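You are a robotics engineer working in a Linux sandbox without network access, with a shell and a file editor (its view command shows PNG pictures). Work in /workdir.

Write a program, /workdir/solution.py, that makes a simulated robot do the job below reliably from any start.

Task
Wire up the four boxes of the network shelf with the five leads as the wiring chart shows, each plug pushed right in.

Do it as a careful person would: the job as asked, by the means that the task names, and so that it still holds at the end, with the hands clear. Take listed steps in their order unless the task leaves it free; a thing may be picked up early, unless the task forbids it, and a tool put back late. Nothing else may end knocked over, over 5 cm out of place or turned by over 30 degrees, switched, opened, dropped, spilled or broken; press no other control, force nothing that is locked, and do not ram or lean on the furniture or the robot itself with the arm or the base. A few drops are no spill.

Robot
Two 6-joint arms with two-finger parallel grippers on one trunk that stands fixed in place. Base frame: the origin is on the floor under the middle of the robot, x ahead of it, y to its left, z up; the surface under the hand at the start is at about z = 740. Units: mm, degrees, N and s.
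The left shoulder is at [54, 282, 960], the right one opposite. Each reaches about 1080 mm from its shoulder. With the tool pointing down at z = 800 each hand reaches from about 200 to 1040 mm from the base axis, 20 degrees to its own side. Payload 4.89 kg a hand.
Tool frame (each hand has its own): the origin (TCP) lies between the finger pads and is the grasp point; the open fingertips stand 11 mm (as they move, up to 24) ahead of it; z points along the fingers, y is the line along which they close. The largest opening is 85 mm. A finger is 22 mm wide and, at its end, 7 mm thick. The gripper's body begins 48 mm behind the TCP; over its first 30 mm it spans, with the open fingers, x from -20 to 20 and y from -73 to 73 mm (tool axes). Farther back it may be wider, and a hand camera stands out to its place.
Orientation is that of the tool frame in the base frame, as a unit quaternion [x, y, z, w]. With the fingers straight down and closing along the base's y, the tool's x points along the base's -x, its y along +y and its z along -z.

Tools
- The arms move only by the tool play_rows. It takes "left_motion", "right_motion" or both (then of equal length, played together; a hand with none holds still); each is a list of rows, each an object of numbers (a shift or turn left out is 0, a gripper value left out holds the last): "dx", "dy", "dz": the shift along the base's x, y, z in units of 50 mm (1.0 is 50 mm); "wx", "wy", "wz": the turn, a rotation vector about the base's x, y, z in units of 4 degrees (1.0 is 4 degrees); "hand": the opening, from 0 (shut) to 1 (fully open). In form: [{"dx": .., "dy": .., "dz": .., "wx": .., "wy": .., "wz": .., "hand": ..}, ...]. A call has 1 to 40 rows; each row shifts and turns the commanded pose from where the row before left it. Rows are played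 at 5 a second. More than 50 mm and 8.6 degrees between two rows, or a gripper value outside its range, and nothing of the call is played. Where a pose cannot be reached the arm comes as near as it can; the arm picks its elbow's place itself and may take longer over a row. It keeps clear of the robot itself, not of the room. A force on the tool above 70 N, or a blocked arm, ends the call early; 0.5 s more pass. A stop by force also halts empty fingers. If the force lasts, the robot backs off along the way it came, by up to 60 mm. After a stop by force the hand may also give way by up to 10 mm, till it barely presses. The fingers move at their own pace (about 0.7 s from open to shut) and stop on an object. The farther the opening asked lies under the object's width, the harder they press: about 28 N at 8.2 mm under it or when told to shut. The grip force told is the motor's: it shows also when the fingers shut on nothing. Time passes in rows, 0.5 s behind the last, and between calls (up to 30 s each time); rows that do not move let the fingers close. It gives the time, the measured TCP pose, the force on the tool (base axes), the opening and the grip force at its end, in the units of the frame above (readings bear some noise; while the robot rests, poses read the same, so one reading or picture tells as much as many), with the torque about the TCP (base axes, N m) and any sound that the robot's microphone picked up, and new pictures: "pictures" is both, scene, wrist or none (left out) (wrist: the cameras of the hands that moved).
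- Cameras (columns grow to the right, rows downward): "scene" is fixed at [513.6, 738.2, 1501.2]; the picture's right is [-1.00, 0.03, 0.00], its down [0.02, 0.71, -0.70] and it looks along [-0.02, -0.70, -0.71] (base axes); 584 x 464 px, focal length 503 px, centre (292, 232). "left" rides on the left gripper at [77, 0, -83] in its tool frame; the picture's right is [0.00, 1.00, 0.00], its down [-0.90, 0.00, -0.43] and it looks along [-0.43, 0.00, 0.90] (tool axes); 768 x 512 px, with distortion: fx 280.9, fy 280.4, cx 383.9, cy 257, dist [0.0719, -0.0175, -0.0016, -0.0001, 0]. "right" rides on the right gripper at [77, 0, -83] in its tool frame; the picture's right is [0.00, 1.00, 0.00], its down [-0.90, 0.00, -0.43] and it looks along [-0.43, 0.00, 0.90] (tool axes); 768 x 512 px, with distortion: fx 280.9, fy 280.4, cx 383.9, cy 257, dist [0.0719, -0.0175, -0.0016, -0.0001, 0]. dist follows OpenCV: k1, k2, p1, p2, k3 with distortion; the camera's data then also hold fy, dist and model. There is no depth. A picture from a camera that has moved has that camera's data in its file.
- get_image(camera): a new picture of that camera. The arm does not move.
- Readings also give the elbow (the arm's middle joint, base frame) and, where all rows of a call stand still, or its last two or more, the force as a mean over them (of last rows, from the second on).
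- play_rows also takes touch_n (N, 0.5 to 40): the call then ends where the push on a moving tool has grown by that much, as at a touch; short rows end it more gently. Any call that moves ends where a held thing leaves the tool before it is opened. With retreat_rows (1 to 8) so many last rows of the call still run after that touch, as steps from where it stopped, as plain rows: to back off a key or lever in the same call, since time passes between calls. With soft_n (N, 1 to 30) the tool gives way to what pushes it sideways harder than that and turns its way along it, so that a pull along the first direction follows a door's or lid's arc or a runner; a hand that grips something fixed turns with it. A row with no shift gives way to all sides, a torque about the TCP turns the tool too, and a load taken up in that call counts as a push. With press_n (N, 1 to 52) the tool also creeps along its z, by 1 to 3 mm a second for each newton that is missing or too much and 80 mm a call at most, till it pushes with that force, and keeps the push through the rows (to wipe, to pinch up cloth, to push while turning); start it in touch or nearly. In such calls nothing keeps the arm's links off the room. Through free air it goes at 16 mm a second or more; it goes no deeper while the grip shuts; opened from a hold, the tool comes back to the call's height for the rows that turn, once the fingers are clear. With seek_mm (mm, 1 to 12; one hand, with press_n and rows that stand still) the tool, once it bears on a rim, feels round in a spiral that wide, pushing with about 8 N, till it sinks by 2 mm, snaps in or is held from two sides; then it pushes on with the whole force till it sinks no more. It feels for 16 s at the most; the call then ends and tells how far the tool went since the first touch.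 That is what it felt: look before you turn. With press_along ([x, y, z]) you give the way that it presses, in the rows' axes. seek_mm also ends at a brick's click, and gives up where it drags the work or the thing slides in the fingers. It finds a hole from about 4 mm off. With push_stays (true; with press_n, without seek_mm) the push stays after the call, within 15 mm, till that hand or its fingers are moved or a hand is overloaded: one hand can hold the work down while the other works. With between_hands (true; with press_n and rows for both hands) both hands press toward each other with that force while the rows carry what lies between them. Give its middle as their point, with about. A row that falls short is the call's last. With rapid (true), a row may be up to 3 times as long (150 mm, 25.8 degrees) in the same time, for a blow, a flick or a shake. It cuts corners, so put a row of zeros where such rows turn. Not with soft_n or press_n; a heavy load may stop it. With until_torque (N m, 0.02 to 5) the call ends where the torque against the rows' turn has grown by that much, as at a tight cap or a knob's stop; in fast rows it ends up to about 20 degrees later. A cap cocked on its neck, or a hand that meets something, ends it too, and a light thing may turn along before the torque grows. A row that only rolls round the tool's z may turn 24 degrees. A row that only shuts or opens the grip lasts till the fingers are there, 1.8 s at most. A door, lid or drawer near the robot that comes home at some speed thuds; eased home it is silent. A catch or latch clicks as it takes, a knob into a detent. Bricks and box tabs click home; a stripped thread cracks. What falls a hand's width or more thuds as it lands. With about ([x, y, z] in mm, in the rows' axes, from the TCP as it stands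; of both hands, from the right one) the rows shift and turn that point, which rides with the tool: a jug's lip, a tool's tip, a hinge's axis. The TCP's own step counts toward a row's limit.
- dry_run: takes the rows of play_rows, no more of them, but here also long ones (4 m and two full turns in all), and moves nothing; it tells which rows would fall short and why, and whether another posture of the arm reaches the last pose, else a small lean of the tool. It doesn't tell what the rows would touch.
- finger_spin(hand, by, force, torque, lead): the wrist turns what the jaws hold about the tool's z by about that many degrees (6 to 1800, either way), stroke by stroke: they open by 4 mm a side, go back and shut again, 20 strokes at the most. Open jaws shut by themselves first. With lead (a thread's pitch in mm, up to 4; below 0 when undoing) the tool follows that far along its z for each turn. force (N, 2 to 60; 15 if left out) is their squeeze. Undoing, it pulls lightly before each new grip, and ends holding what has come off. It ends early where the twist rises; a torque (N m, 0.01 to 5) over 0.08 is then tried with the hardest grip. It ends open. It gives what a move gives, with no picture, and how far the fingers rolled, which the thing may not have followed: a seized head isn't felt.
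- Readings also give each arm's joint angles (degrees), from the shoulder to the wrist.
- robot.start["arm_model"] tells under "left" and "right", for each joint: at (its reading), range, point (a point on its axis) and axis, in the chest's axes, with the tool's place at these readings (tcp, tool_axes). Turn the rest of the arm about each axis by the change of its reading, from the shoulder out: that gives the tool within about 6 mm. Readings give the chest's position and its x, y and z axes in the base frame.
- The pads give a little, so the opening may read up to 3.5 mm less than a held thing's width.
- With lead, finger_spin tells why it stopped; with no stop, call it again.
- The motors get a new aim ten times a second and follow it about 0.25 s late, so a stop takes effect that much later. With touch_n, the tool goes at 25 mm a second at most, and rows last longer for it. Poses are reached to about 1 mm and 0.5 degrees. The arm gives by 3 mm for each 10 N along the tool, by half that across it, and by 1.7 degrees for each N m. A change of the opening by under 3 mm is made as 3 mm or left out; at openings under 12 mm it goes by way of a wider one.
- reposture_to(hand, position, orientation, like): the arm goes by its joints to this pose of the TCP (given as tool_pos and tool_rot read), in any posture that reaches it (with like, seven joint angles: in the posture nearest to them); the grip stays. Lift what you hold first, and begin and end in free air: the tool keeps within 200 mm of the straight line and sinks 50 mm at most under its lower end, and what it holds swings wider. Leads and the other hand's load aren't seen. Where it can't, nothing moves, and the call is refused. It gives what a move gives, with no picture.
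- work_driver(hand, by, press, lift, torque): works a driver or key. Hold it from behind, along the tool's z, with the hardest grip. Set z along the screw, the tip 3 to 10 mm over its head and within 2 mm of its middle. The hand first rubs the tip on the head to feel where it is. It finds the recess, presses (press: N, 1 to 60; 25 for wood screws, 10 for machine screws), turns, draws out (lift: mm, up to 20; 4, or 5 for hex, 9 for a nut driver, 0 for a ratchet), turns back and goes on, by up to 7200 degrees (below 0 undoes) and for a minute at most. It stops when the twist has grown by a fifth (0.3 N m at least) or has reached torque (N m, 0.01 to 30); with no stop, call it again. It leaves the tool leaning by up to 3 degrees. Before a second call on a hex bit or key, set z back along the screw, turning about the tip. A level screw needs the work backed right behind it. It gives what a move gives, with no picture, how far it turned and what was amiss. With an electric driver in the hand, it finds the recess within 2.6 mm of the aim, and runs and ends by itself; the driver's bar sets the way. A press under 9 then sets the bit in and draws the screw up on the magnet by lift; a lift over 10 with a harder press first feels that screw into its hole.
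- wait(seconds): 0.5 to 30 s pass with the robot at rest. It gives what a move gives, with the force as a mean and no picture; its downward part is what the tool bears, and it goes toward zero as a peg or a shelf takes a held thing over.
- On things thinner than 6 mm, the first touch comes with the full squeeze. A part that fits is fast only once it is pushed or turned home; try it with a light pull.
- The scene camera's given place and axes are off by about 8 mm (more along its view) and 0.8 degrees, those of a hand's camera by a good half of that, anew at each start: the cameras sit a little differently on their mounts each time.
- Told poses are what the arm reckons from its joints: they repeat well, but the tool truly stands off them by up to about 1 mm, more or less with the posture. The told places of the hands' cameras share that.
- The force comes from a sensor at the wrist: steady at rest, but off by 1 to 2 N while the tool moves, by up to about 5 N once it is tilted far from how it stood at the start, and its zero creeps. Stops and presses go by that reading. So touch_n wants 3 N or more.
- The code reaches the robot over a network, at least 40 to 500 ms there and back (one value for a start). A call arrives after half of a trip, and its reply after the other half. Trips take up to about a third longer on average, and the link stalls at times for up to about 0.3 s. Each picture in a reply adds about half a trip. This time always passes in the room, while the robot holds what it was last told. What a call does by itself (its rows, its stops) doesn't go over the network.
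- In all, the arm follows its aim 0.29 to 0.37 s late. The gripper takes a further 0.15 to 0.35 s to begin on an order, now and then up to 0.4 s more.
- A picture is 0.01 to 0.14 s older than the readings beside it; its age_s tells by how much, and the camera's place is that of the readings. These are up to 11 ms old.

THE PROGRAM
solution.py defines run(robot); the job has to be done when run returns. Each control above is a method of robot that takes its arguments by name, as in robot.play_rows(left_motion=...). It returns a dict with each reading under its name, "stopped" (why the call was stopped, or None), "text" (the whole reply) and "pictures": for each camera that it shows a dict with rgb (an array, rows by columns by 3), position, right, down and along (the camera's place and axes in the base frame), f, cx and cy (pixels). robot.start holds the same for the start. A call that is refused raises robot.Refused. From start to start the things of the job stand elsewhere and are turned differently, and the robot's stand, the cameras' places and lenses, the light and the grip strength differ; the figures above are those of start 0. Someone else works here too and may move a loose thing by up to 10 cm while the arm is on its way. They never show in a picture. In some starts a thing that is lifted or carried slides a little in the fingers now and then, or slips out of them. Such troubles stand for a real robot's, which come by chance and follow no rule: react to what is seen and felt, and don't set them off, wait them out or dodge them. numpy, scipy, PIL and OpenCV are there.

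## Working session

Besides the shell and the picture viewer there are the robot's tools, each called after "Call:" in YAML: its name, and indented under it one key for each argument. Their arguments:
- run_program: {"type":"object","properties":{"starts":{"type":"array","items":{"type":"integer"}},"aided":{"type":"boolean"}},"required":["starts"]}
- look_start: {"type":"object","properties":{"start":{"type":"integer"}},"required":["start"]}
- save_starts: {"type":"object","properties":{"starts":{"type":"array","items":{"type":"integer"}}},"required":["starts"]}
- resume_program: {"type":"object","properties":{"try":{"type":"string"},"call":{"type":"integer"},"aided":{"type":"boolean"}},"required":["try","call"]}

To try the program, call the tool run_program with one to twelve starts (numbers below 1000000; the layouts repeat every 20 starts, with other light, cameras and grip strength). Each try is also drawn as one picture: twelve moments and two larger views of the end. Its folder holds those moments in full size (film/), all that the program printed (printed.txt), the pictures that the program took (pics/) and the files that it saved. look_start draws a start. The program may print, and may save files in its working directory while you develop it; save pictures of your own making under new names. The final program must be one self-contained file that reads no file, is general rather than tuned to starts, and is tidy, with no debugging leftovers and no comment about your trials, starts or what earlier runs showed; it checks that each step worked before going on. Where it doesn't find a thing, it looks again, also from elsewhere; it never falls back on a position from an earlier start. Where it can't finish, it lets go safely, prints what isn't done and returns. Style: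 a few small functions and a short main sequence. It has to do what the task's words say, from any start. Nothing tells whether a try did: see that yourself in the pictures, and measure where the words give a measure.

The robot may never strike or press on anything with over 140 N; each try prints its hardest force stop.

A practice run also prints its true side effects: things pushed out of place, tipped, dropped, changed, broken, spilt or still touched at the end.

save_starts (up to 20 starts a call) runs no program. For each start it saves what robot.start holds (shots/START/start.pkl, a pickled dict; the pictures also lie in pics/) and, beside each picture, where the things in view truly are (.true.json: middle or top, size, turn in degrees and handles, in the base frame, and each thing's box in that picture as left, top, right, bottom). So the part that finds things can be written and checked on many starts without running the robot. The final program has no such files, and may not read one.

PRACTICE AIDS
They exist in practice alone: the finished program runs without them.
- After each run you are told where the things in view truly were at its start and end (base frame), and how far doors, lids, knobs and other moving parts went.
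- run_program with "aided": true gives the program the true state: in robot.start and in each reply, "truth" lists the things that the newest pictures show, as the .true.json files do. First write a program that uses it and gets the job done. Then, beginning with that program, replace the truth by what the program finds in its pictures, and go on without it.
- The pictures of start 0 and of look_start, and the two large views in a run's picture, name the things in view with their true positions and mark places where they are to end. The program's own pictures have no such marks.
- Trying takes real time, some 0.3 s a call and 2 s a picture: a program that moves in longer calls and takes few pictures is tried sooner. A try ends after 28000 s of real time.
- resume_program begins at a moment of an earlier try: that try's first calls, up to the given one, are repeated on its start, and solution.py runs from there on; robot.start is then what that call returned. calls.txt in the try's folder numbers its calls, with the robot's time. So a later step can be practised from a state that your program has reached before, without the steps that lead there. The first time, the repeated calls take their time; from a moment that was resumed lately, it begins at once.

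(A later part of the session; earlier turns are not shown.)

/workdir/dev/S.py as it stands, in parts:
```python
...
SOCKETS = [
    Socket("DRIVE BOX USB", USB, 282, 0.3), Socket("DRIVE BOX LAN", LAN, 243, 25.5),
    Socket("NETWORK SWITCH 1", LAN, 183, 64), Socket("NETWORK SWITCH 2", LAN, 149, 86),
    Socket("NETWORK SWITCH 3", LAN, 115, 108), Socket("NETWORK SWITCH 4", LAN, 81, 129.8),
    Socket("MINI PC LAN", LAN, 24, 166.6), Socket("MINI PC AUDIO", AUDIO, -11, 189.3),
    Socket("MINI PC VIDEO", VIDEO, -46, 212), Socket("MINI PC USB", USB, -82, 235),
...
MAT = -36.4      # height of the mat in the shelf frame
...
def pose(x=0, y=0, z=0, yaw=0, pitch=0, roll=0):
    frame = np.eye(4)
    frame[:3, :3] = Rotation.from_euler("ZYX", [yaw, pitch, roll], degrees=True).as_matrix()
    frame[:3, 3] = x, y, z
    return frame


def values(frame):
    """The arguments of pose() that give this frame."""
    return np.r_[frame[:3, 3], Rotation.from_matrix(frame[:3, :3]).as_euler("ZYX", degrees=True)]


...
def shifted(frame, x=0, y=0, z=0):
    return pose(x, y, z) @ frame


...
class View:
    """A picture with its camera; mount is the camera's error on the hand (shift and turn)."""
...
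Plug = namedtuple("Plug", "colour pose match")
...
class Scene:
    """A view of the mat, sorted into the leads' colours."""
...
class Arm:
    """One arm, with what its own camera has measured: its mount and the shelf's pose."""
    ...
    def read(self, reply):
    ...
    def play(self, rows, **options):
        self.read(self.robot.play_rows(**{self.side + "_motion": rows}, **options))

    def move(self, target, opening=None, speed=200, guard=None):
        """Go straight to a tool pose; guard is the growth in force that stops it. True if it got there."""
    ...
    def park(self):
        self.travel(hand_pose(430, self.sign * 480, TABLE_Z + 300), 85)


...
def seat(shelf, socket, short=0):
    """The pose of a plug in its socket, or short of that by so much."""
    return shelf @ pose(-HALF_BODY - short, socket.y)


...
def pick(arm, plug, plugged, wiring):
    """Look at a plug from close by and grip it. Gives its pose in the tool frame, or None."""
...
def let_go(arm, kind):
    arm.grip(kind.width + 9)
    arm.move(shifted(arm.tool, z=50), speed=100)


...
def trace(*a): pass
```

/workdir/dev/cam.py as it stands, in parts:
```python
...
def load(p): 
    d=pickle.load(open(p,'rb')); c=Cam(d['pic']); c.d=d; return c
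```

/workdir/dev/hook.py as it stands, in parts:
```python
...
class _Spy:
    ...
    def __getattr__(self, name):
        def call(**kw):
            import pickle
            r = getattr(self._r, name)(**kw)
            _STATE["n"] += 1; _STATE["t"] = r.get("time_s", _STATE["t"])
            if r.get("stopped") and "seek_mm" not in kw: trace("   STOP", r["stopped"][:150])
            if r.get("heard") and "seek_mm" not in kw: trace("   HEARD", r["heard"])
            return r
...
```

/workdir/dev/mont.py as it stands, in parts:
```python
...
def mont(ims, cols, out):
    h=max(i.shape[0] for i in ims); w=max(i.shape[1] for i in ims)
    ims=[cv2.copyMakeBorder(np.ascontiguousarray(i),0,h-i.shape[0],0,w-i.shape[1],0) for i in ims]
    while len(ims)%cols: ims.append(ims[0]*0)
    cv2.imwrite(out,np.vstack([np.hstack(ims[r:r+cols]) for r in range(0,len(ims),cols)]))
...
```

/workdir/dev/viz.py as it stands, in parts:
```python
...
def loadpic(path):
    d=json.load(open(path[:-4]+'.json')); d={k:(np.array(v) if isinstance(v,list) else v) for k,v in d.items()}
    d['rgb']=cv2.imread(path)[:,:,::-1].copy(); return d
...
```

```bash
cd /workdir; cat dev/p1.py dev/p2.py dev/p3.py > solution.py; cat >> solution.py <<'EOF'

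def run(robot):
    left, right = Arm(robot, "left"), Arm(robot, "right")
    right.park()
    left.shelf, left.mount = pose(622.64, 30.36, 784.46), np.array([-3.45,1.19,3.09,.22,.12,-.43])
    right.shelf, right.mount = pose(621.1, 29.41, 785.54), np.array([-1.94,2.72,-4.11,.44,.16,-.23])
    for arm, colour, y, k in ((left, "blue", 104, 4), (left, "green", 36, 7), (right, "white", -104, 9), (right, "red", -316, 14)):
        if colour == "white": left.park()
        s = SOCKETS[k]; kind = s.kind
        held = pick(arm, Plug(colour, pose(-64, y, MAT + 6), 1), set(), {})
        if colour == "white": held = held @ pose(-3)
        arm.move(shifted(arm.tool, z=55), speed=80)
        at = lambda short, dy=0, dz=0: shifted(seat(arm.shelf, s, short), 0, dy, dz) @ inv(held)
        where = lambda: values(inv(seat(arm.shelf, s)) @ arm.tool @ held)
        arm.move(at(30))
        out = []
        for dy, dz in ((0, 0), (1, 0), (-1, 0), (0, 1), (0, -1), (2, 0), (-2, 0), (0, 2), (0, -2), (3, 0), (0, 3), (0, -3), (0, 0)):
            arm.move(at(kind.nose + 3, dy, dz), speed=40); arm.move(at(kind.nose + 3, dy, dz), speed=40)
            b = where()
            arm.move(at(-7, dy, dz), speed=10, guard=19)
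            trace(colour, (dy, dz), b[:3], "->", where(), "F", arm.force, "SNAP" if arm.snapped else "-")
            if (dy, dz) == (0, 0) and not out:
                for i in range(14):
                    arm.play([{"dx": -1.5 / 50}, {"dx": 0}]); out.append((round(float(where()[0]), 1), float(arm.force[0])))
                trace(out)
            else:
                arm.play([{"dx": -2 / 50}] * 12)
        arm.move(at(50)); arm.move(at(50, 0, MAT + kind.height / 2 + 1), speed=25, guard=4); let_go(arm, kind)
EOF
sed 's/if r.get("stopped") and/if 0 and/; s/if r.get("heard") and/if 0 and/' dev/hook.py >> solution.py
cat > dev/rl.py <<'EOF'
import sys,glob,pickle; sys.path.insert(0,'/workdir/dev')
import S,viz,mont
from S import *
np.set_printoptions(precision=1,suppress=True,linewidth=200)
def getv(run,n):
    d=pickle.load(open(f'/workdir/runs/{run}/v{n:03d}.pkl','rb'))
    f=sorted(glob.glob(f'/workdir/runs/{run}/pics/*_*t.png'),key=lambda p:int(p.split('/')[-1].split('_')[0]))
    f=[p for p in f if not p.split('/')[-1].startswith('000')]
    v=View(viz.loadpic(f[n-3]),d['mount']); v.d=d
    return v
def up(v): return v.rgb[::-1,::-1,::-1]
EOF
python3 -c "
import sys; sys.path.insert(0,'dev')
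from rl import *
ims=[]
for run in ['006_start0','006_start5','006_start11']:
  row=[]
  log=open(f'runs/{run}/log.txt').read().split('\n'); seen=set()
  for i,l in enumerate(log):
    if 'JOB' in l and (c:=l.split()[5]) not in seen:
        seen.add(c); n=int(l.split()[2][1:-1])
        for k in ([1,2] if c=='white' else [2]):
            v=getv(run,n+k); sc=Scene(v,v.d['shelf'])
            m=(sc.maps[c]*255).astype(np.uint8)[::-1,::-1]
            y0=140 if k==2 else 180
            a=np.vstack([up(v)[y0:y0+110,344:424],cv2.cvtColor(m[y0:y0+110,344:424],cv2.COLOR_GRAY2BGR)])
            row.append(cv2.resize(a,None,fx=2.5,fy=2.5,interpolation=cv2.INTER_CUBIC))
  ims+=row
mont.mont(ims,8,'tmp/a.png')
mont.mont([up(getv(r,n)) for r in ['006_start0','006_start11'] for n in (3,4)],2,'tmp/b.png')
"
```

```text
(no output)
```

View /workdir/tmp/a.png

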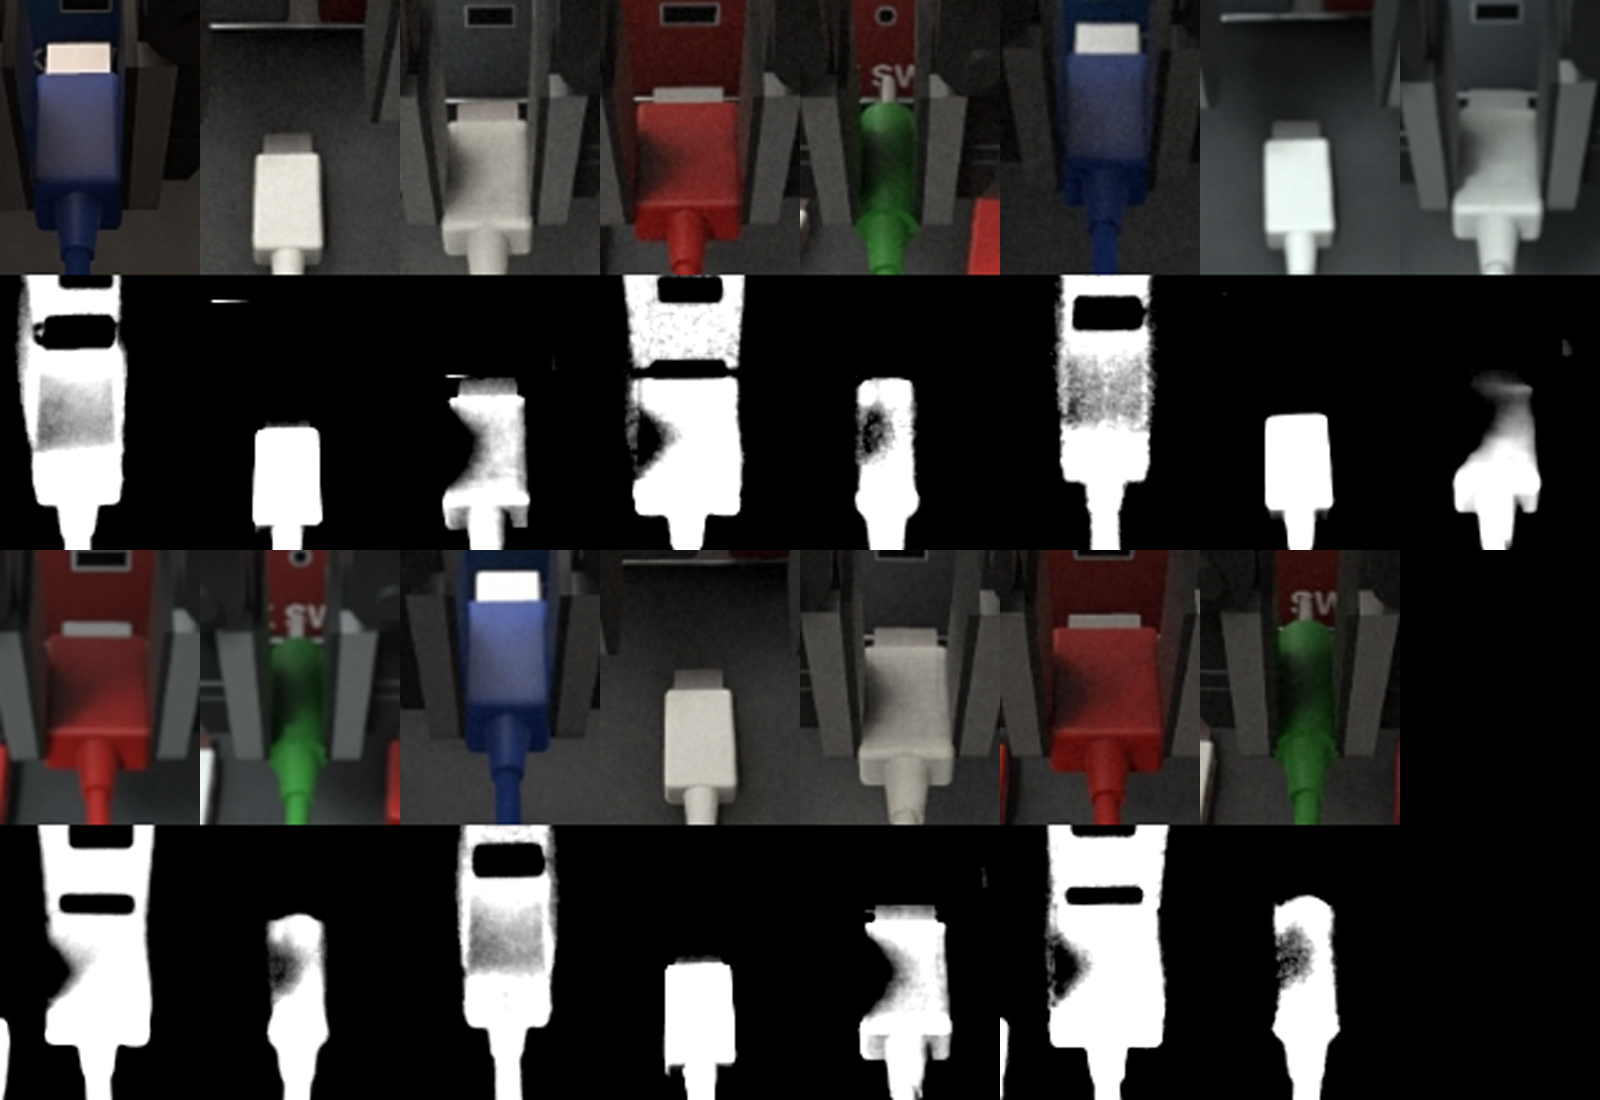

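View /workdir/tmp/b.png

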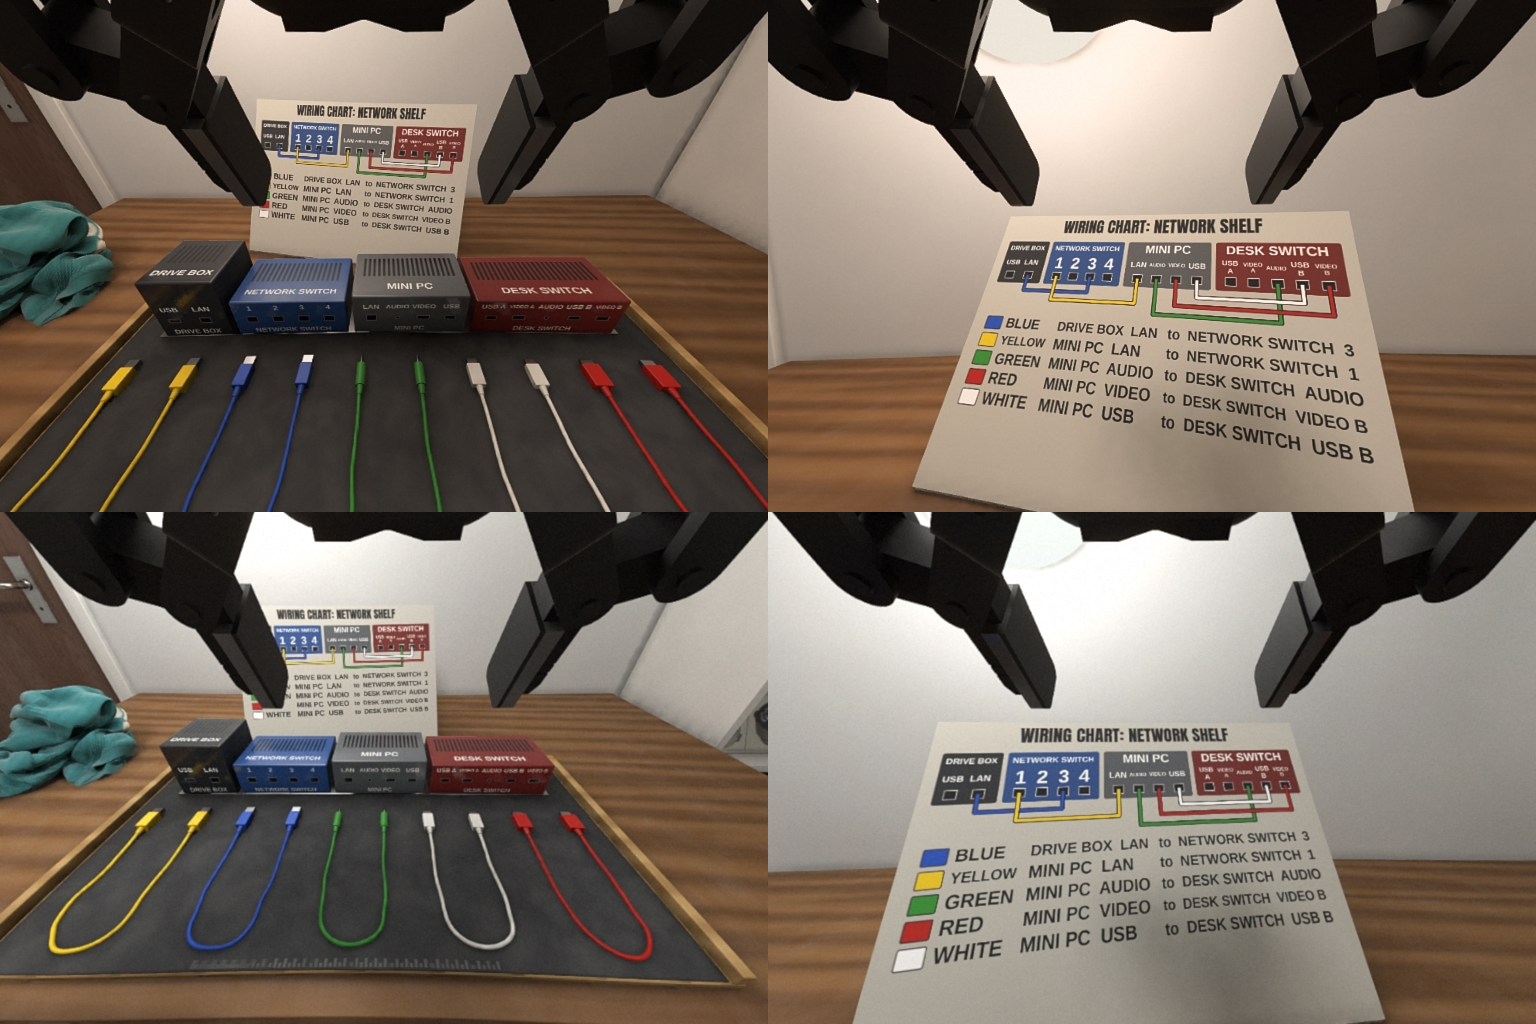

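Call:
run_program:
  starts: [0]
  aided: true

```text
start 0: the program ran to its end; ended at 558 s after 313 calls; force stops 0; side effects: none; picture: runs/007_start0/film.png
truly, at the start (base frame, mm): blue network lead middle [454.0, 170.0, 750.0]; blue network plug middle [559.0, 206.0, 754.0], turned -90.0 degrees; blue network plug middle [559.0, 134.0, 754.0], turned -90.0 degrees; yellow network lead middle [454.0, 310.0, 750.0]; yellow network plug middle [559.0, 346.0, 754.0], turned -90.0 degrees; yellow network plug middle [559.0, 274.0, 754.0], turned -90.0 degrees; green audio lead middle [454.0, 29.0, 750.0]; green audio plug middle [560.0, 66.0, 753.0], turned -90.0 degrees; green audio plug middle [560.0, -6.0, 753.0], turned -90.0 degrees; red video lead middle [454.0, -250.0, 750.0]; red video plug middle [557.0, -214.0, 753.0], turned -90.0 degrees; red video plug middle [557.0, -286.0, 753.0], turned -90.0 degrees; white usb lead middle [454.0, -111.0, 750.0]; white usb plug middle [557.0, -74.0, 752.0], turned -90.0 degrees; white usb plug middle [557.0, -146.0, 752.0], turned -90.0 degrees; network shelf middle [675.0, 30.0, 798.0], turned -90.0 degrees
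truly, at the end (base frame, mm): blue network lead middle [455.0, 160.0, 750.0]; blue network plug middle [561.0, 206.0, 754.0], turned -82.0 degrees; blue network plug middle [559.0, 145.0, 754.0], turned -84.0 degrees; yellow network lead middle [454.0, 310.0, 750.0]; yellow network plug middle [560.0, 346.0, 754.0], turned -90.0 degrees; yellow network plug middle [560.0, 274.0, 754.0], turned -90.0 degrees; green audio lead middle [473.0, 17.0, 750.0]; green audio plug middle [592.0, 30.0, 753.0], turned -97.0 degrees; green audio plug middle [562.0, -8.0, 754.0], turned -80.0 degrees; red video lead middle [456.0, -244.0, 750.0]; red video plug middle [560.0, -213.0, 753.0], turned -92.0 degrees; red video plug middle [557.0, -251.0, 753.0], turned -82.0 degrees; white usb lead middle [456.0, -81.0, 750.0]; white usb plug middle [556.0, -51.0, 752.0], turned -94.0 degrees; white usb plug middle [560.0, -145.0, 752.0], turned -110.0 degrees; black project board middle [551.0, 30.0, 751.0], turned -90.0 degrees
```

```bash
cd /workdir/runs; cat 007_start0/log.txt | sed 's/  */ /g; s/^\[[^]]*\]//' | cut -c1-260
```

```text
 close [-62.5 104.1 -29.9 0.7 0. 0. ] 0.93
 grip 15.2 None [0.5 0.1 0.3]
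 blue (0, 0) [-15. -0.1 0. ] -> [ 1.9 -0.2 -0.7 0. 0.6 0.3] F [-12.6 -1.4 -1. ] SNAP
 [(2.0, -9.3), (2.0, -3.1), (1.9, -0.6), (1.9, 4.9), (1.5, 7.3), (0.1, 8.5), (-1.0, 8.2), (-5.0, 2.0), (-6.6, 2.6), (-9.0, -1.5), (-9.9, -0.1), (-12.2, 0.4), (-13.1, -0.1), (-14.9, 0.2)]
 blue (1, 0) [-14.8 1.1 0.3] -> [ 0.4 0.1 -0.4 -0. 0.6 -0.2] F [ 8. -1.1 -1.8] SNAP
 blue (-1, 0) [-15.9 -1.6 0.2] -> [ 2. -0.3 -0.4 -0.1 0.2 -0.1] F [-15.2 -0.2 2.9] SNAP
 blue (0, 1) [-15.2 -0.2 0.9] -> [ 2.2 -0.4 -0. -0. 0.9 -0.1] F [-15.6 -0.3 0. ] SNAP
 blue (0, -1) [-14.7 -0.2 -0.4] -> [ 2.2 -0.5 -0.3 -0.1 0.4 0.5] F [-0.9 0.1 0.3] SNAP
 blue (2, 0) [-15.4 2.1 0.5] -> [-10.6 1.7 0.4 0.1 0.4 0.1] F [-0.9 -0.6 -0.3] -
 blue (-2, 0) [-15.1 -2.3 -0.1] -> [ 1.6 -0.5 -0.4 0. 0.6 0.2] F [ 7.8 -0.4 -2. ] SNAP
 blue (0, 2) [-15. 0.1 2.3] -> [-1.8 -0.2 0.4 -0.3 1. 0.1] F [ 0.3 -0.8 -0.8] -
 blue (0, -2) [-14.4 -0. -2.2] -> [ 2. -0.4 -0.3 -0.1 0.1 -0.2] F [ 7.8 -0.2 -1.5] SNAP
 blue (3, 0) [-15.1 3.4 0.5] -> [-10.3 2.8 -0.1 0. 0.2 0.5] F [-1.2 -0.4 0. ] -
 blue (0, 3) [-15.1 0.2 3.1] -> [ 2.7 -0.5 0.1 -0. 0.8 -0.1] F [-10.5 -0.5 -3.3] SNAP
 blue (0, -3) [-15.1 -0.1 -3.2] -> [-7.8 -0.5 -0.3 -0.3 -0.1 0. ] F [-0.8 0.1 4. ] -
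 blue (0, 0) [-15.7 0.2 -0.4] -> [ 3.2 -0.1 -0.3 -0. 0.5 -0.1] F [-12.7 -0.7 1.9] SNAP
 close [-62.7 36.2 -30.9 0.4 0. 0. ] 0.94
 grip 10.9 None [ 0.4 0.1 -0.5]
 green (0, 0) [-16.3 0.4 -0.1] -> [ 3.1 -0.4 0. -0.1 0.7 0.2] F [-12.8 -1.7 2.8] SNAP
 [(3.1, -6.8), (3.2, -3.8), (3.1, 2.0), (3.1, 4.4), (3.0, 7.6), (0.9, 7.7), (-0.4, 7.9), (-4.6, 2.7), (-5.9, 2.4), (-8.4, -0.9), (-9.5, 0.0), (-10.5, 0.4), (-12.7, 0.5), (-13.6, 0.3)]
 green (1, 0) [-16.5 1.2 -0.2] -> [ 3.2 -0.2 0.5 -0.2 0.8 0.2] F [-14.1 -1.3 3. ] SNAP
 green (-1, 0) [-15.5 -0.4 -0.1] -> [-0.7 -0.5 0.1 0.4 1. 0.4] F [-0.7 -0.1 0.6] -
 green (0, 1) [-16.4 0.2 0.9] -> [ 0.3 -0.3 0.3 0.2 0.9 -0.1] F [ 0.8 -1.2 0.9] -
 green (0, -1) [-16.5 -0.3 -1.3] -> [-2.3 -0.1 -0.8 -0.3 0.5 0.5] F [-1.1 -0.3 0.8] -
 green (2, 0) [-16.1 2.1 0.3] -> [-1. 0. 0.8 -0.1 0.9 -0.3] F [-0.4 0. 1.1] -
 green (-2, 0) [-15.8 -1.7 0.1] -> [-7.9 -2.2 -1. 0.2 0.5 0.2] F [0. 0.2 0.3] -
 green (0, 2) [-15.9 0. 2.6] -> [-7.4 -0.4 2.5 0.2 0.5 -0.2] F [-0.4 -0.1 0.3] -
 green (0, -2) [-16. -0.4 -1.6] -> [-2.1 -0.3 -1.4 0. 0.9 0.3] F [ 1.4 -1.1 0.2] -
 green (3, 0) [-16.1 3.8 0.1] -> [-6.5 3.2 -0.3 0. 0.5 0.2] F [-1.5 0. -0.4] -
 green (0, 3) [-15.7 -0.5 2.8] -> [-6. -0.7 3.3 -0. 0.4 -0.2] F [-2.3 -0.8 1.1] -
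 green (0, -3) [-16. 0.5 -2.4] -> [-1.7 -0.3 -3.3 0.3 0.9 0.3] F [-0.5 0. -0.5] -
 green (0, 0) [-16. 0.5 -0.5] -> [-3.8 0.2 -0.8 -0.2 -0.1 0.2] F [-0.3 -0.2 0.3] -
 close [ -59.1 -103.7 -31.9 -0.2 0. 0. ] 0.92
 grip 15.8 None [0.3 0. 0.4]
 white (0, 0) [-11. 0.3 0. ] -> [ 2.5 0.6 -0.3 -0.2 0.6 -0.4] F [-10.6 -0.2 3.7] SNAP
 [(2.6, -6.8), (2.6, -4.0), (2.6, 1.8), (2.6, 4.6), (2.3, 8.9), (0.9, 9.5), (-0.3, 9.9), (-5.3, 0.0), (-6.4, 1.1), (-7.8, 1.2), (-8.9, 1.2), (-10.8, 1.8), (-11.8, 1.5), (-14.1, 1.1)]
 white (1, 0) [-10.9 1.1 -0.1] -> [ 2.5 0.7 -0.6 0.1 0.2 -0.2] F [ 7.9 0.7 -0.2] SNAP
 white (-1, 0) [-11.5 -1.1 0.1] -> [ 2.6 0.3 -0.4 -0. 0.5 -0.2] F [-11.9 1.5 3.2] SNAP
 white (0, 1) [-10.8 0.1 1. ] -> [ 2.8 0.7 -0.1 -0. 0.7 -0.3] F [-11.4 -0.9 0.8] SNAP
 white (0, -1) [-10.8 -0.2 -1.1] -> [ 3.1 0.6 -0.1 0.3 0.5 -0.3] F [-11.6 -0.6 6.1] SNAP
 white (2, 0) [-10.8 2.4 0.1] -> [-6. 2.5 0.3 -0. 0.6 -0.3] F [-0.6 0.1 0.7] -
 white (-2, 0) [-10.4 -1.6 -0.1] -> [-6. -1.5 -0. -0.2 0.2 0. ] F [-0.3 -0.3 1. ] -
 white (0, 2) [-11.1 -0.2 2.1] -> [ 3.2 0.7 0.5 -0. 1. -0.1] F [-10.4 -1.7 0.9] SNAP
 white (0, -2) [-11.1 0.4 -1.8] -> [ 3.6 0.7 -0.3 0.4 0.5 0.1] F [-9.1 0.7 7.7] SNAP
 white (3, 0) [-10.9 3. -0. ] -> [-5.6 2.8 -0. -0. 0.3 -0.2] F [-0.8 -0.3 0.3] -
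 white (0, 3) [-11.2 0.1 2.7] -> [-5.4 -0. 3. -0. 0.5 -0.3] F [-0.2 -0.5 0. ] -
 white (0, -3) [-11.5 0.3 -3.3] -> [-5.5 0.2 -3.1 0. 0.6 0. ] F [-0.6 -0.3 0.3] -
 white (0, 0) [-11.2 0.2 0.5] -> [ 3.5 0.2 -0. 0.1 0.6 -0.1] F [-9.5 -0.9 3.2] SNAP
 close [ -63.7 -316. -30.9 0.1 0. 0. ] 0.94
 grip 20.1 None [ 0.8 -0.9 -0.3]
 red (0, 0) [-10.6 -0.1 -0.1] -> [ 1.9 0.6 -0.7 -0.2 0.6 -0.1] F [-11.4 -0.6 3.5] SNAP
 [(1.9, -8.7), (1.9, -2.5), (1.9, 0.1), (1.8, 6.4), (1.7, 8.2), (0.1, 8.4), (-1.1, 8.6), (-6.4, -2.0), (-7.3, -0.4), (-9.0, 1.2), (-10.6, 1.1), (-11.7, 1.4), (-13.5, 0.9), (-14.6, 0.4)]
 red (1, 0) [-11.4 1. -0.2] -> [ 2. 0.7 -0.2 0.1 0.7 -0.2] F [-11.9 -2.6 1.3] SNAP
 red (-1, 0) [-11.5 -0.9 0.4] -> [-6.1 -1. -0.5 -0.6 0.8 0.2] F [ 0.6 -0.3 0.1] -
 red (0, 1) [-10.9 -0.6 1.4] -> [ 3.5 0.4 0.1 -0.1 0.6 0. ] F [-7.8 -0.7 1.1] SNAP
 red (0, -1) [-11.1 0.4 -0.8] -> [ 3.8 0.1 -0.4 0.2 0.5 0.2] F [-9.9 2.3 5.3] SNAP
 red (2, 0) [-11.9 2.1 0.4] -> [-4.7 1.9 0.1 0.2 0.6 0.1] F [ 0.4 -0.3 0. ] -
 red (-2, 0) [-10.4 -1.8 0.7] -> [-3.9 -2. -0. -0.4 0.1 -0.1] F [ 0.8 0.1 -0.6] -
 red (0, 2) [-11. -0.2 2. ] -> [-3.2 -0.2 2.2 -0.2 0.5 0.4] F [ 1.2 -0.3 0.4] -
 red (0, -2) [-11.4 -0.3 -2.3] -> [ 5.1 0. -1.1 -0.1 0.5 -0.1] F [-7.6 0.9 3.7] SNAP
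 red (3, 0) [-11.2 3.2 0.2] -> [-2.9 2.9 -0.3 0.1 0.2 -0.2] F [-0.9 0. -0.7] -
 red (0, 3) [-10.6 -0.2 3.2] -> [-2.3 -0.4 2.9 0.1 0.6 -0.4] F [ 0.2 -0.6 1. ] -
 red (0, -3) [-10.9 0.1 -3.1] -> [ 2. 0. -2.2 -0.3 0.3 0.1] F [ 0.1 -0.5 0.1] -
 red (0, 0) [-11.1 -0.5 0.1] -> [ 2.5 0.1 -1.5 -0. 0.8 -0.5] F [-9.5 -2.7 0.6] -
```

```bash
cd /workdir/dev && cat p1.py
```

```text
"""Wire up the four boxes of the network shelf with the five leads, as the wiring chart shows.

Poses are 4 x 4 matrices, in mm and degrees. The shelf frame lies in the middle of the boxes'
fronts at the height of the sockets: x into the boxes, y to the left, z up. A plug's frame lies
in the middle of its body: x toward its nose, y across its wide side.
"""
from collections import namedtuple

import cv2
import numpy as np
from numpy.linalg import inv, norm
from scipy.optimize import least_squares
from scipy.spatial.transform import Rotation

Kind = namedtuple("Kind", "width height nose nose_size rim")
LAN = Kind(15, 13, 12, (12, 8), (14.2, 10.2))
USB = Kind(16, 9, 8, (12, 4.5), (14.5, 6.6))
VIDEO = Kind(20, 11, 8, (14, 4.5), (16.4, 6.6))
AUDIO = Kind(11, 11, 13, (3.5, 3.5), (5.6, 5.6))
LEADS = {"blue": LAN, "yellow": LAN, "green": AUDIO, "red": VIDEO, "white": USB}
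HALF_BODY = 14   # half the length of a plug's body
SLEEVE = 11      # length of the sleeve between the body and the cord

# y: the place on the shelf; chart_x: the place of its symbol in the chart's drawing
Socket = namedtuple("Socket", "name kind y chart_x")
SOCKETS = [
    Socket("DRIVE BOX USB", USB, 282, 0.3), Socket("DRIVE BOX LAN", LAN, 243, 25.5),
    Socket("NETWORK SWITCH 1", LAN, 183, 64), Socket("NETWORK SWITCH 2", LAN, 149, 86),
    Socket("NETWORK SWITCH 3", LAN, 115, 108), Socket("NETWORK SWITCH 4", LAN, 81, 129.8),
    Socket("MINI PC LAN", LAN, 24, 166.6), Socket("MINI PC AUDIO", AUDIO, -11, 189.3),
    Socket("MINI PC VIDEO", VIDEO, -46, 212), Socket("MINI PC USB", USB, -82, 235),
    Socket("DESK SWITCH USB A", USB, -137, 270.7), Socket("DESK SWITCH VIDEO A", VIDEO, -173, 293.7),
    Socket("DESK SWITCH AUDIO", AUDIO, -209, 317), Socket("DESK SWITCH USB B", USB, -244, 339.8),
    Socket("DESK SWITCH VIDEO B", VIDEO, -280, 363),
]
BOXES = {"black": (217, 307, 64), "blue": (57, 207, 26), "grey": (-104, 48, 36), "red": (-303, -113, 28)}
BOX_DEPTH = 90   # BOXES: from y, to y and top in the shelf frame
PANELS = {"blue": (48.7, 146), "red": (255.5, 379.5)}   # their span in the chart's drawing
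PANEL_TOP, PANEL_BOTTOM = -47, 9.7
MAT = -36.4      # height of the mat in the shelf frame
TABLE_Z, BOARD = 740, 8
TILT = 10        # the hand leans back by this much, to keep clear of the tall box
FINGER_REACH, FINGER_HALF = 24, 11
CAMERA_AT = np.array([77, 0, -83])


class GiveUp(Exception):
    """The job cannot be carried on."""


# ---------------------------------------------------------------- geometry

def pose(x=0, y=0, z=0, yaw=0, pitch=0, roll=0):
    frame = np.eye(4)
    frame[:3, :3] = Rotation.from_euler("ZYX", [yaw, pitch, roll], degrees=True).as_matrix()
    frame[:3, 3] = x, y, z
    return frame


def values(frame):
    """The arguments of pose() that give this frame."""
    return np.r_[frame[:3, 3], Rotation.from_matrix(frame[:3, :3]).as_euler("ZYX", degrees=True)]


def apply(frame, points):
    return np.asarray(points, float) @ frame[:3, :3].T + frame[:3, 3]


def shifted(frame, x=0, y=0, z=0):
    return pose(x, y, z) @ frame


def hand_pose(x, y, z, tilt=0, yaw=0, roll=0):
    """A tool pose with the fingers down, pointing ahead by tilt."""
    return pose(x, y, z, yaw, 0, roll) @ pose(pitch=180 - tilt)


def eye_pose(x, y, z, tilt=0, yaw=0, roll=0):
    """The tool pose that brings the hand's camera to this point."""
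    return hand_pose(x, y, z, tilt, yaw, roll) @ pose(*-CAMERA_AT)


def grid(xs, ys):
    return np.stack(np.meshgrid(xs, ys), -1).astype(float)


def level_grid(xs, ys, z):
    points = grid(xs, ys)
    return np.dstack([points, np.full(points.shape[:2], z)])


# ---------------------------------------------------------------- pictures

class View:
    """A picture with its camera; mount is the camera's error on the hand (shift and turn)."""

    def __init__(self, picture, mount=np.zeros(6)):
        self.picture = picture
        self.rgb = picture["rgb"]
        told = np.array([picture["right"], picture["down"], picture["along"]], float)
        self.position = picture["position"] + mount[:3] @ told
        self.axes = Rotation.from_rotvec(mount[3:], degrees=True).as_matrix() @ told
        # OpenCV counts pixels from their middles.
        self.matrix = np.array([[picture["f"], 0, picture["cx"] - 0.5],
                                [0, picture.get("fy", picture["f"]), picture["cy"] - 0.5], [0, 0, 1]])
        self.dist = np.array(picture.get("dist", np.zeros(5)), float)

    def project(self, points):
        """Pixels of base-frame points; those far out of the field land outside the picture."""
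        local = (np.asarray(points, float) - self.position) @ self.axes.T
        depth = np.maximum(local[..., 2], np.hypot(local[..., 0], local[..., 1]) / 1.9 + 1e-6)
        x, y = local[..., 0] / depth, local[..., 1] / depth
        k1, k2, p1, p2, k3 = self.dist
        r2 = x * x + y * y
        gain = 1 + r2 * (k1 + r2 * (k2 + r2 * k3))
        bent = np.stack([x * gain + 2 * p1 * x * y + p2 * (r2 + 2 * x * x),
                         y * gain + 2 * p2 * x * y + p1 * (r2 + 2 * y * y)], -1)
        return bent * self.matrix.diagonal()[:2] + self.matrix[:2, 2]

    def flatten(self, pixels):
        """Pixels freed of the lens, as points on the plane one unit before the camera."""
        return cv2.undistortPoints(np.reshape(pixels, (-1, 1, 2)).astype(float), self.matrix, self.dist)[:, 0]

    def rays(self, pixels):
        flat = self.flatten(pixels)
        return np.c_[flat, np.ones(len(flat))] @ self.axes

    def sees(self, points, margin=0):
        pixels = self.project(points)
        return np.all((pixels > margin) & (pixels < np.array(self.rgb.shape[1::-1]) - margin), -1)

    def sample(self, image, points, how=cv2.INTER_LINEAR):
        """The values of an image of this view at a 2-D grid of base-frame points."""
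        return cv2.remap(image, self.project(points).astype(np.float32), None, how)


def ramp(value, low, high):
    return np.clip((value - low) / (high - low), 0, 1).astype(np.float32)


def colour_maps(rgb, grey):
    """How surely each pixel has each lead's colour; grey is the look of a neutral background."""
    r, g, b = np.moveaxis(rgb * (np.mean(grey) / np.asarray(grey)), -1, 0)
    top, low = np.maximum(np.maximum(r, g), b), np.minimum(np.minimum(r, g), b)
    scale = top + 0.4 * np.mean(grey)
    return {"red": ramp((r - np.maximum(g, b)) / scale, 0.28, 0.46),
            "green": ramp((g - np.maximum(r, b)) / scale, 0.10, 0.28),
            "blue": ramp((b - np.maximum(r, g)) / scale, 0.12, 0.30),
            "yellow": ramp((np.minimum(r, g) - b) / scale, 0.28, 0.46),
            "white": ramp(low / np.mean(grey), 1.5, 2.3) * ramp(low / (top + 1), 0.6, 0.75)}


def peak(scores):
    """The best score and its place (column, row), to a fraction of a pixel; 0 at the border."""
    _, best, _, (col, row) = cv2.minMaxLoc(scores)
    if not (0 < col < scores.shape[1] - 1 and 0 < row < scores.shape[0] - 1):
        return 0.0, np.array([col, row], float)
    near = np.array([scores[row, col - 1:col + 2], scores[row - 1:row + 2, col]])
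    return best, [col, row] + 0.5 * (near[:, 0] - near[:, 2]) / (near @ [1, -2, 1] - 1e-9)


# ---------------------------------------------------------------- the shelf

def rough_shelf(view):
    """The shelf's pose to a centimetre or two, from its blue and its red box; None if not in view."""
    cell, height = 5, TABLE_Z + BOARD - MAT
    xs, ys = np.arange(300, 1100, cell), np.arange(-700, 700, cell)
    maps = colour_maps(view.rgb.astype(np.float32), np.full(3, 40.0))
    local = level_grid(np.arange(-70, 71, cell), np.arange(-360, 361, cell), 0)
    best, found = 0.55, None
    for yaw in range(-30, 31, 2):
        points = apply(pose(yaw=-yaw), local)
        score = 0
        for colour in PANELS:
            low, high, top = BOXES[colour]
            seen = view.sample(maps[colour], level_grid(xs, ys, height + top))
            spanned = (points[..., 1] > low) & (points[..., 1] < high)
            inside = spanned & (points[..., 0] > -30) & (points[..., 0] < 10)
            around = (abs(points[..., 1] - (low + high) / 2) < (high - low) / 2 + 30) & ~inside
            around &= (points[..., 0] > -60) & (points[..., 0] < 10)
            kernel = (inside / inside.sum() - around / around.sum()).astype(np.float32)
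            score = score + cv2.filter2D(seen, -1, kernel, borderType=cv2.BORDER_CONSTANT) / 2
        _, value, _, (col, row) = cv2.minMaxLoc(score)
        if value > best:
            best, found = value, pose(xs[col], ys[row], height, yaw)
    return found


def edges(image, scale):
    return cv2.GaussianBlur(image, (0, 0), 0.35 * scale) - cv2.GaussianBlur(image, (0, 0), scale)


def rim_pattern(kind, scale):
    """How the light rim round a dark socket looks, at scale pixels a mm."""
    half = np.array(kind.rim) / 2
    spots = grid(*[np.arange(-round((h + 2.5) * scale), round((h + 2.5) * scale) + 1) / scale for h in half])
    outside = norm(spots, axis=-1) - half[0] if kind == AUDIO else (abs(spots) - half).max(-1)
    return edges((np.exp(-outside ** 2 / 0.32) - 0.3 * ramp(-outside, -0.5, 0.5)).astype(np.float32), scale)


def rim_scores(view, shelf, socket, reach, scale):
    """How well a socket's rim matches at each shift along y and z, up to reach mm either way."""
    pattern = rim_pattern(socket.kind, scale)
    spots = grid(*[np.arange(-(n // 2) - reach * scale, n // 2 + reach * scale + 1) / scale
                   for n in pattern.shape[::-1]])
    points = apply(shelf, np.dstack([np.zeros(spots.shape[:2]), spots + [socket.y, 0]]))
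    patch = cv2.cvtColor(view.sample(view.rgb, points, cv2.INTER_CUBIC), cv2.COLOR_RGB2GRAY)
    return cv2.matchTemplate(edges(np.log(patch.astype(np.float32) + 15), scale), pattern, cv2.TM_CCOEFF_NORMED)


def match_row(view, shelf, reach):
    """Shift the shelf in the plane of its front so that its sockets match; gives score and pose."""
    scale = 2
    seen = [s for s in SOCKETS if view.sees(apply(shelf, [0, s.y, 0]), 25)]
    if not seen:
        return 0.0, shelf
    score, place = peak(sum(np.maximum(rim_scores(view, shelf, s, reach, scale), 0) ** 2 for s in seen))
    return score, shelf @ pose(0, *(place / scale - reach))


def search_row(view, shelf):
    """Turn a rough pose of the shelf into one that matches its sockets in this view."""
    middle = apply(inv(shelf), view.position)[1]
    for depths, yaws, reach in ((range(-24, 25, 6), range(-6, 7, 3), 24), (range(-4, 5, 2), (-1.5, 0, 1.5), 6)):
        shelf = max((match_row(view, shelf @ pose(depth, middle, 0, yaw) @ pose(y=-middle), reach)
                     for depth in depths for yaw in yaws), key=lambda match: match[0])[1]
    return shelf


def find_sockets(view, shelf, reach):
    """The free sockets that show clearly, each with the pixel of its middle."""
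    scale, found = 4, []
    shelf = match_row(view, shelf, reach)[1]
    for socket in SOCKETS:
        if view.sees(apply(shelf, [0, socket.y, 0]), 25):
            score, place = peak(rim_scores(view, shelf, socket, 2, scale))
            if score > 0.55:
                found.append((socket, view.project(apply(shelf, [0, *(place / scale - 2 + [socket.y, 0])]))))
    return found


def fit_shelf(pictures, shelf, mount, spread):
    """Fit the shelf's pose and the camera's mount (free by spread) to the sockets in the pictures.

    Gives both, and for each picture the number of sockets that agree with them.
    """
    start = np.r_[values(shelf)[:4], mount]
    leeway = np.r_[30, 30, 30, 10, np.repeat([5, 0.5], 3) * spread]
    fitted = start
    for reach in (12, 4):
        marks = [find_sockets(View(p, fitted[4:]), pose(*fitted[:4]), reach) for p in pictures]

        def misses(v):
            views = [View(p, v[4:]) for p in pictures]
            return [(view.project(apply(pose(*v[:4]), [[0, s.y, 0] for s, _ in found])) - [px for _, px in found])
                    if found else np.zeros((0, 2)) for view, found in zip(views, marks)]

        fitted = least_squares(lambda v: np.r_[np.concatenate(misses(v)).ravel(), 0.3 * (v - start) / leeway],
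                               fitted, loss="soft_l1", f_scale=0.5, x_scale=np.minimum(leeway, 1)).x
    return pose(*fitted[:4]), fitted[4:], [int((norm(m, axis=1) < 1.2).sum()) for m in misses(fitted)]


# ---------------------------------------------------------------- the chart

def panel_corners(view, colour_map):
    """For each large patch of a colour, its corners in the chart's order, as flattened pixels."""
    solid = cv2.morphologyEx((colour_map > 0.3).astype(np.uint8), cv2.MORPH_CLOSE, np.ones((3, 3)))
    for outline in cv2.findContours(solid, cv2.RETR_EXTERNAL, cv2.CHAIN_APPROX_NONE)[0]:
        patch = cv2.drawContours(np.zeros_like(solid), [outline], 0, 1, -1)
        rows, cols = np.nonzero(cv2.morphologyEx(patch, cv2.MORPH_OPEN, np.ones((7, 7))))
        if len(rows) > 600:
            flat = view.flatten(np.c_[cols, rows])
            # The hand's camera shows things upside down.
            yield flat[np.argmax(flat @ [[1, -1, -1, 1], [1, 1, -1, -1]], axis=0)]


def read_chart(view):
    """Which colour of lead the chart draws to each socket; None unless the reading is whole."""
    rgb = view.rgb.astype(np.float32)
    maps = colour_maps(rgb, np.full(3, 40.0))
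    drawn = np.array([[[a, PANEL_TOP], [b, PANEL_TOP], [b, PANEL_BOTTOM], [a, PANEL_BOTTOM]]
                      for a, b in PANELS.values()]).reshape(-1, 2)
    reds = list(panel_corners(view, maps["red"]))
    for seen in (np.r_[blue, red] for blue in panel_corners(view, maps["blue"]) for red in reds):
        warp = cv2.findHomography(drawn, seen)[0]
        if warp is None or norm(cv2.perspectiveTransform(seen[None], inv(warp))[0] - drawn, axis=1).max() > 5:
            continue

        def look_at(xs, ys):
            flat = cv2.perspectiveTransform(grid(xs, ys), warp)
            return view.sample(rgb, np.dstack([flat, np.ones(flat.shape[:2])]) @ view.axes + view.position)

        wiring = {}
        for socket in SOCKETS:
            paper = np.median(look_at(socket.chart_x + np.arange(-10, 10), np.arange(12, 46)), axis=(0, 1))
            wires = colour_maps(look_at(socket.chart_x + np.arange(-3, 3.1, 0.5), np.arange(1, 15)), paper * 0.42)
            share = {colour: wire.mean(0).max() for colour, wire in wires.items()}
            colour = max(share, key=share.get)
            if share[colour] > 0.72:
                wiring[socket] = colour
        if sorted(wiring.values()) == sorted(2 * list(LEADS)) and all(LEADS[c] == s.kind for s, c in wiring.items()):
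            return wiring
    return None
```

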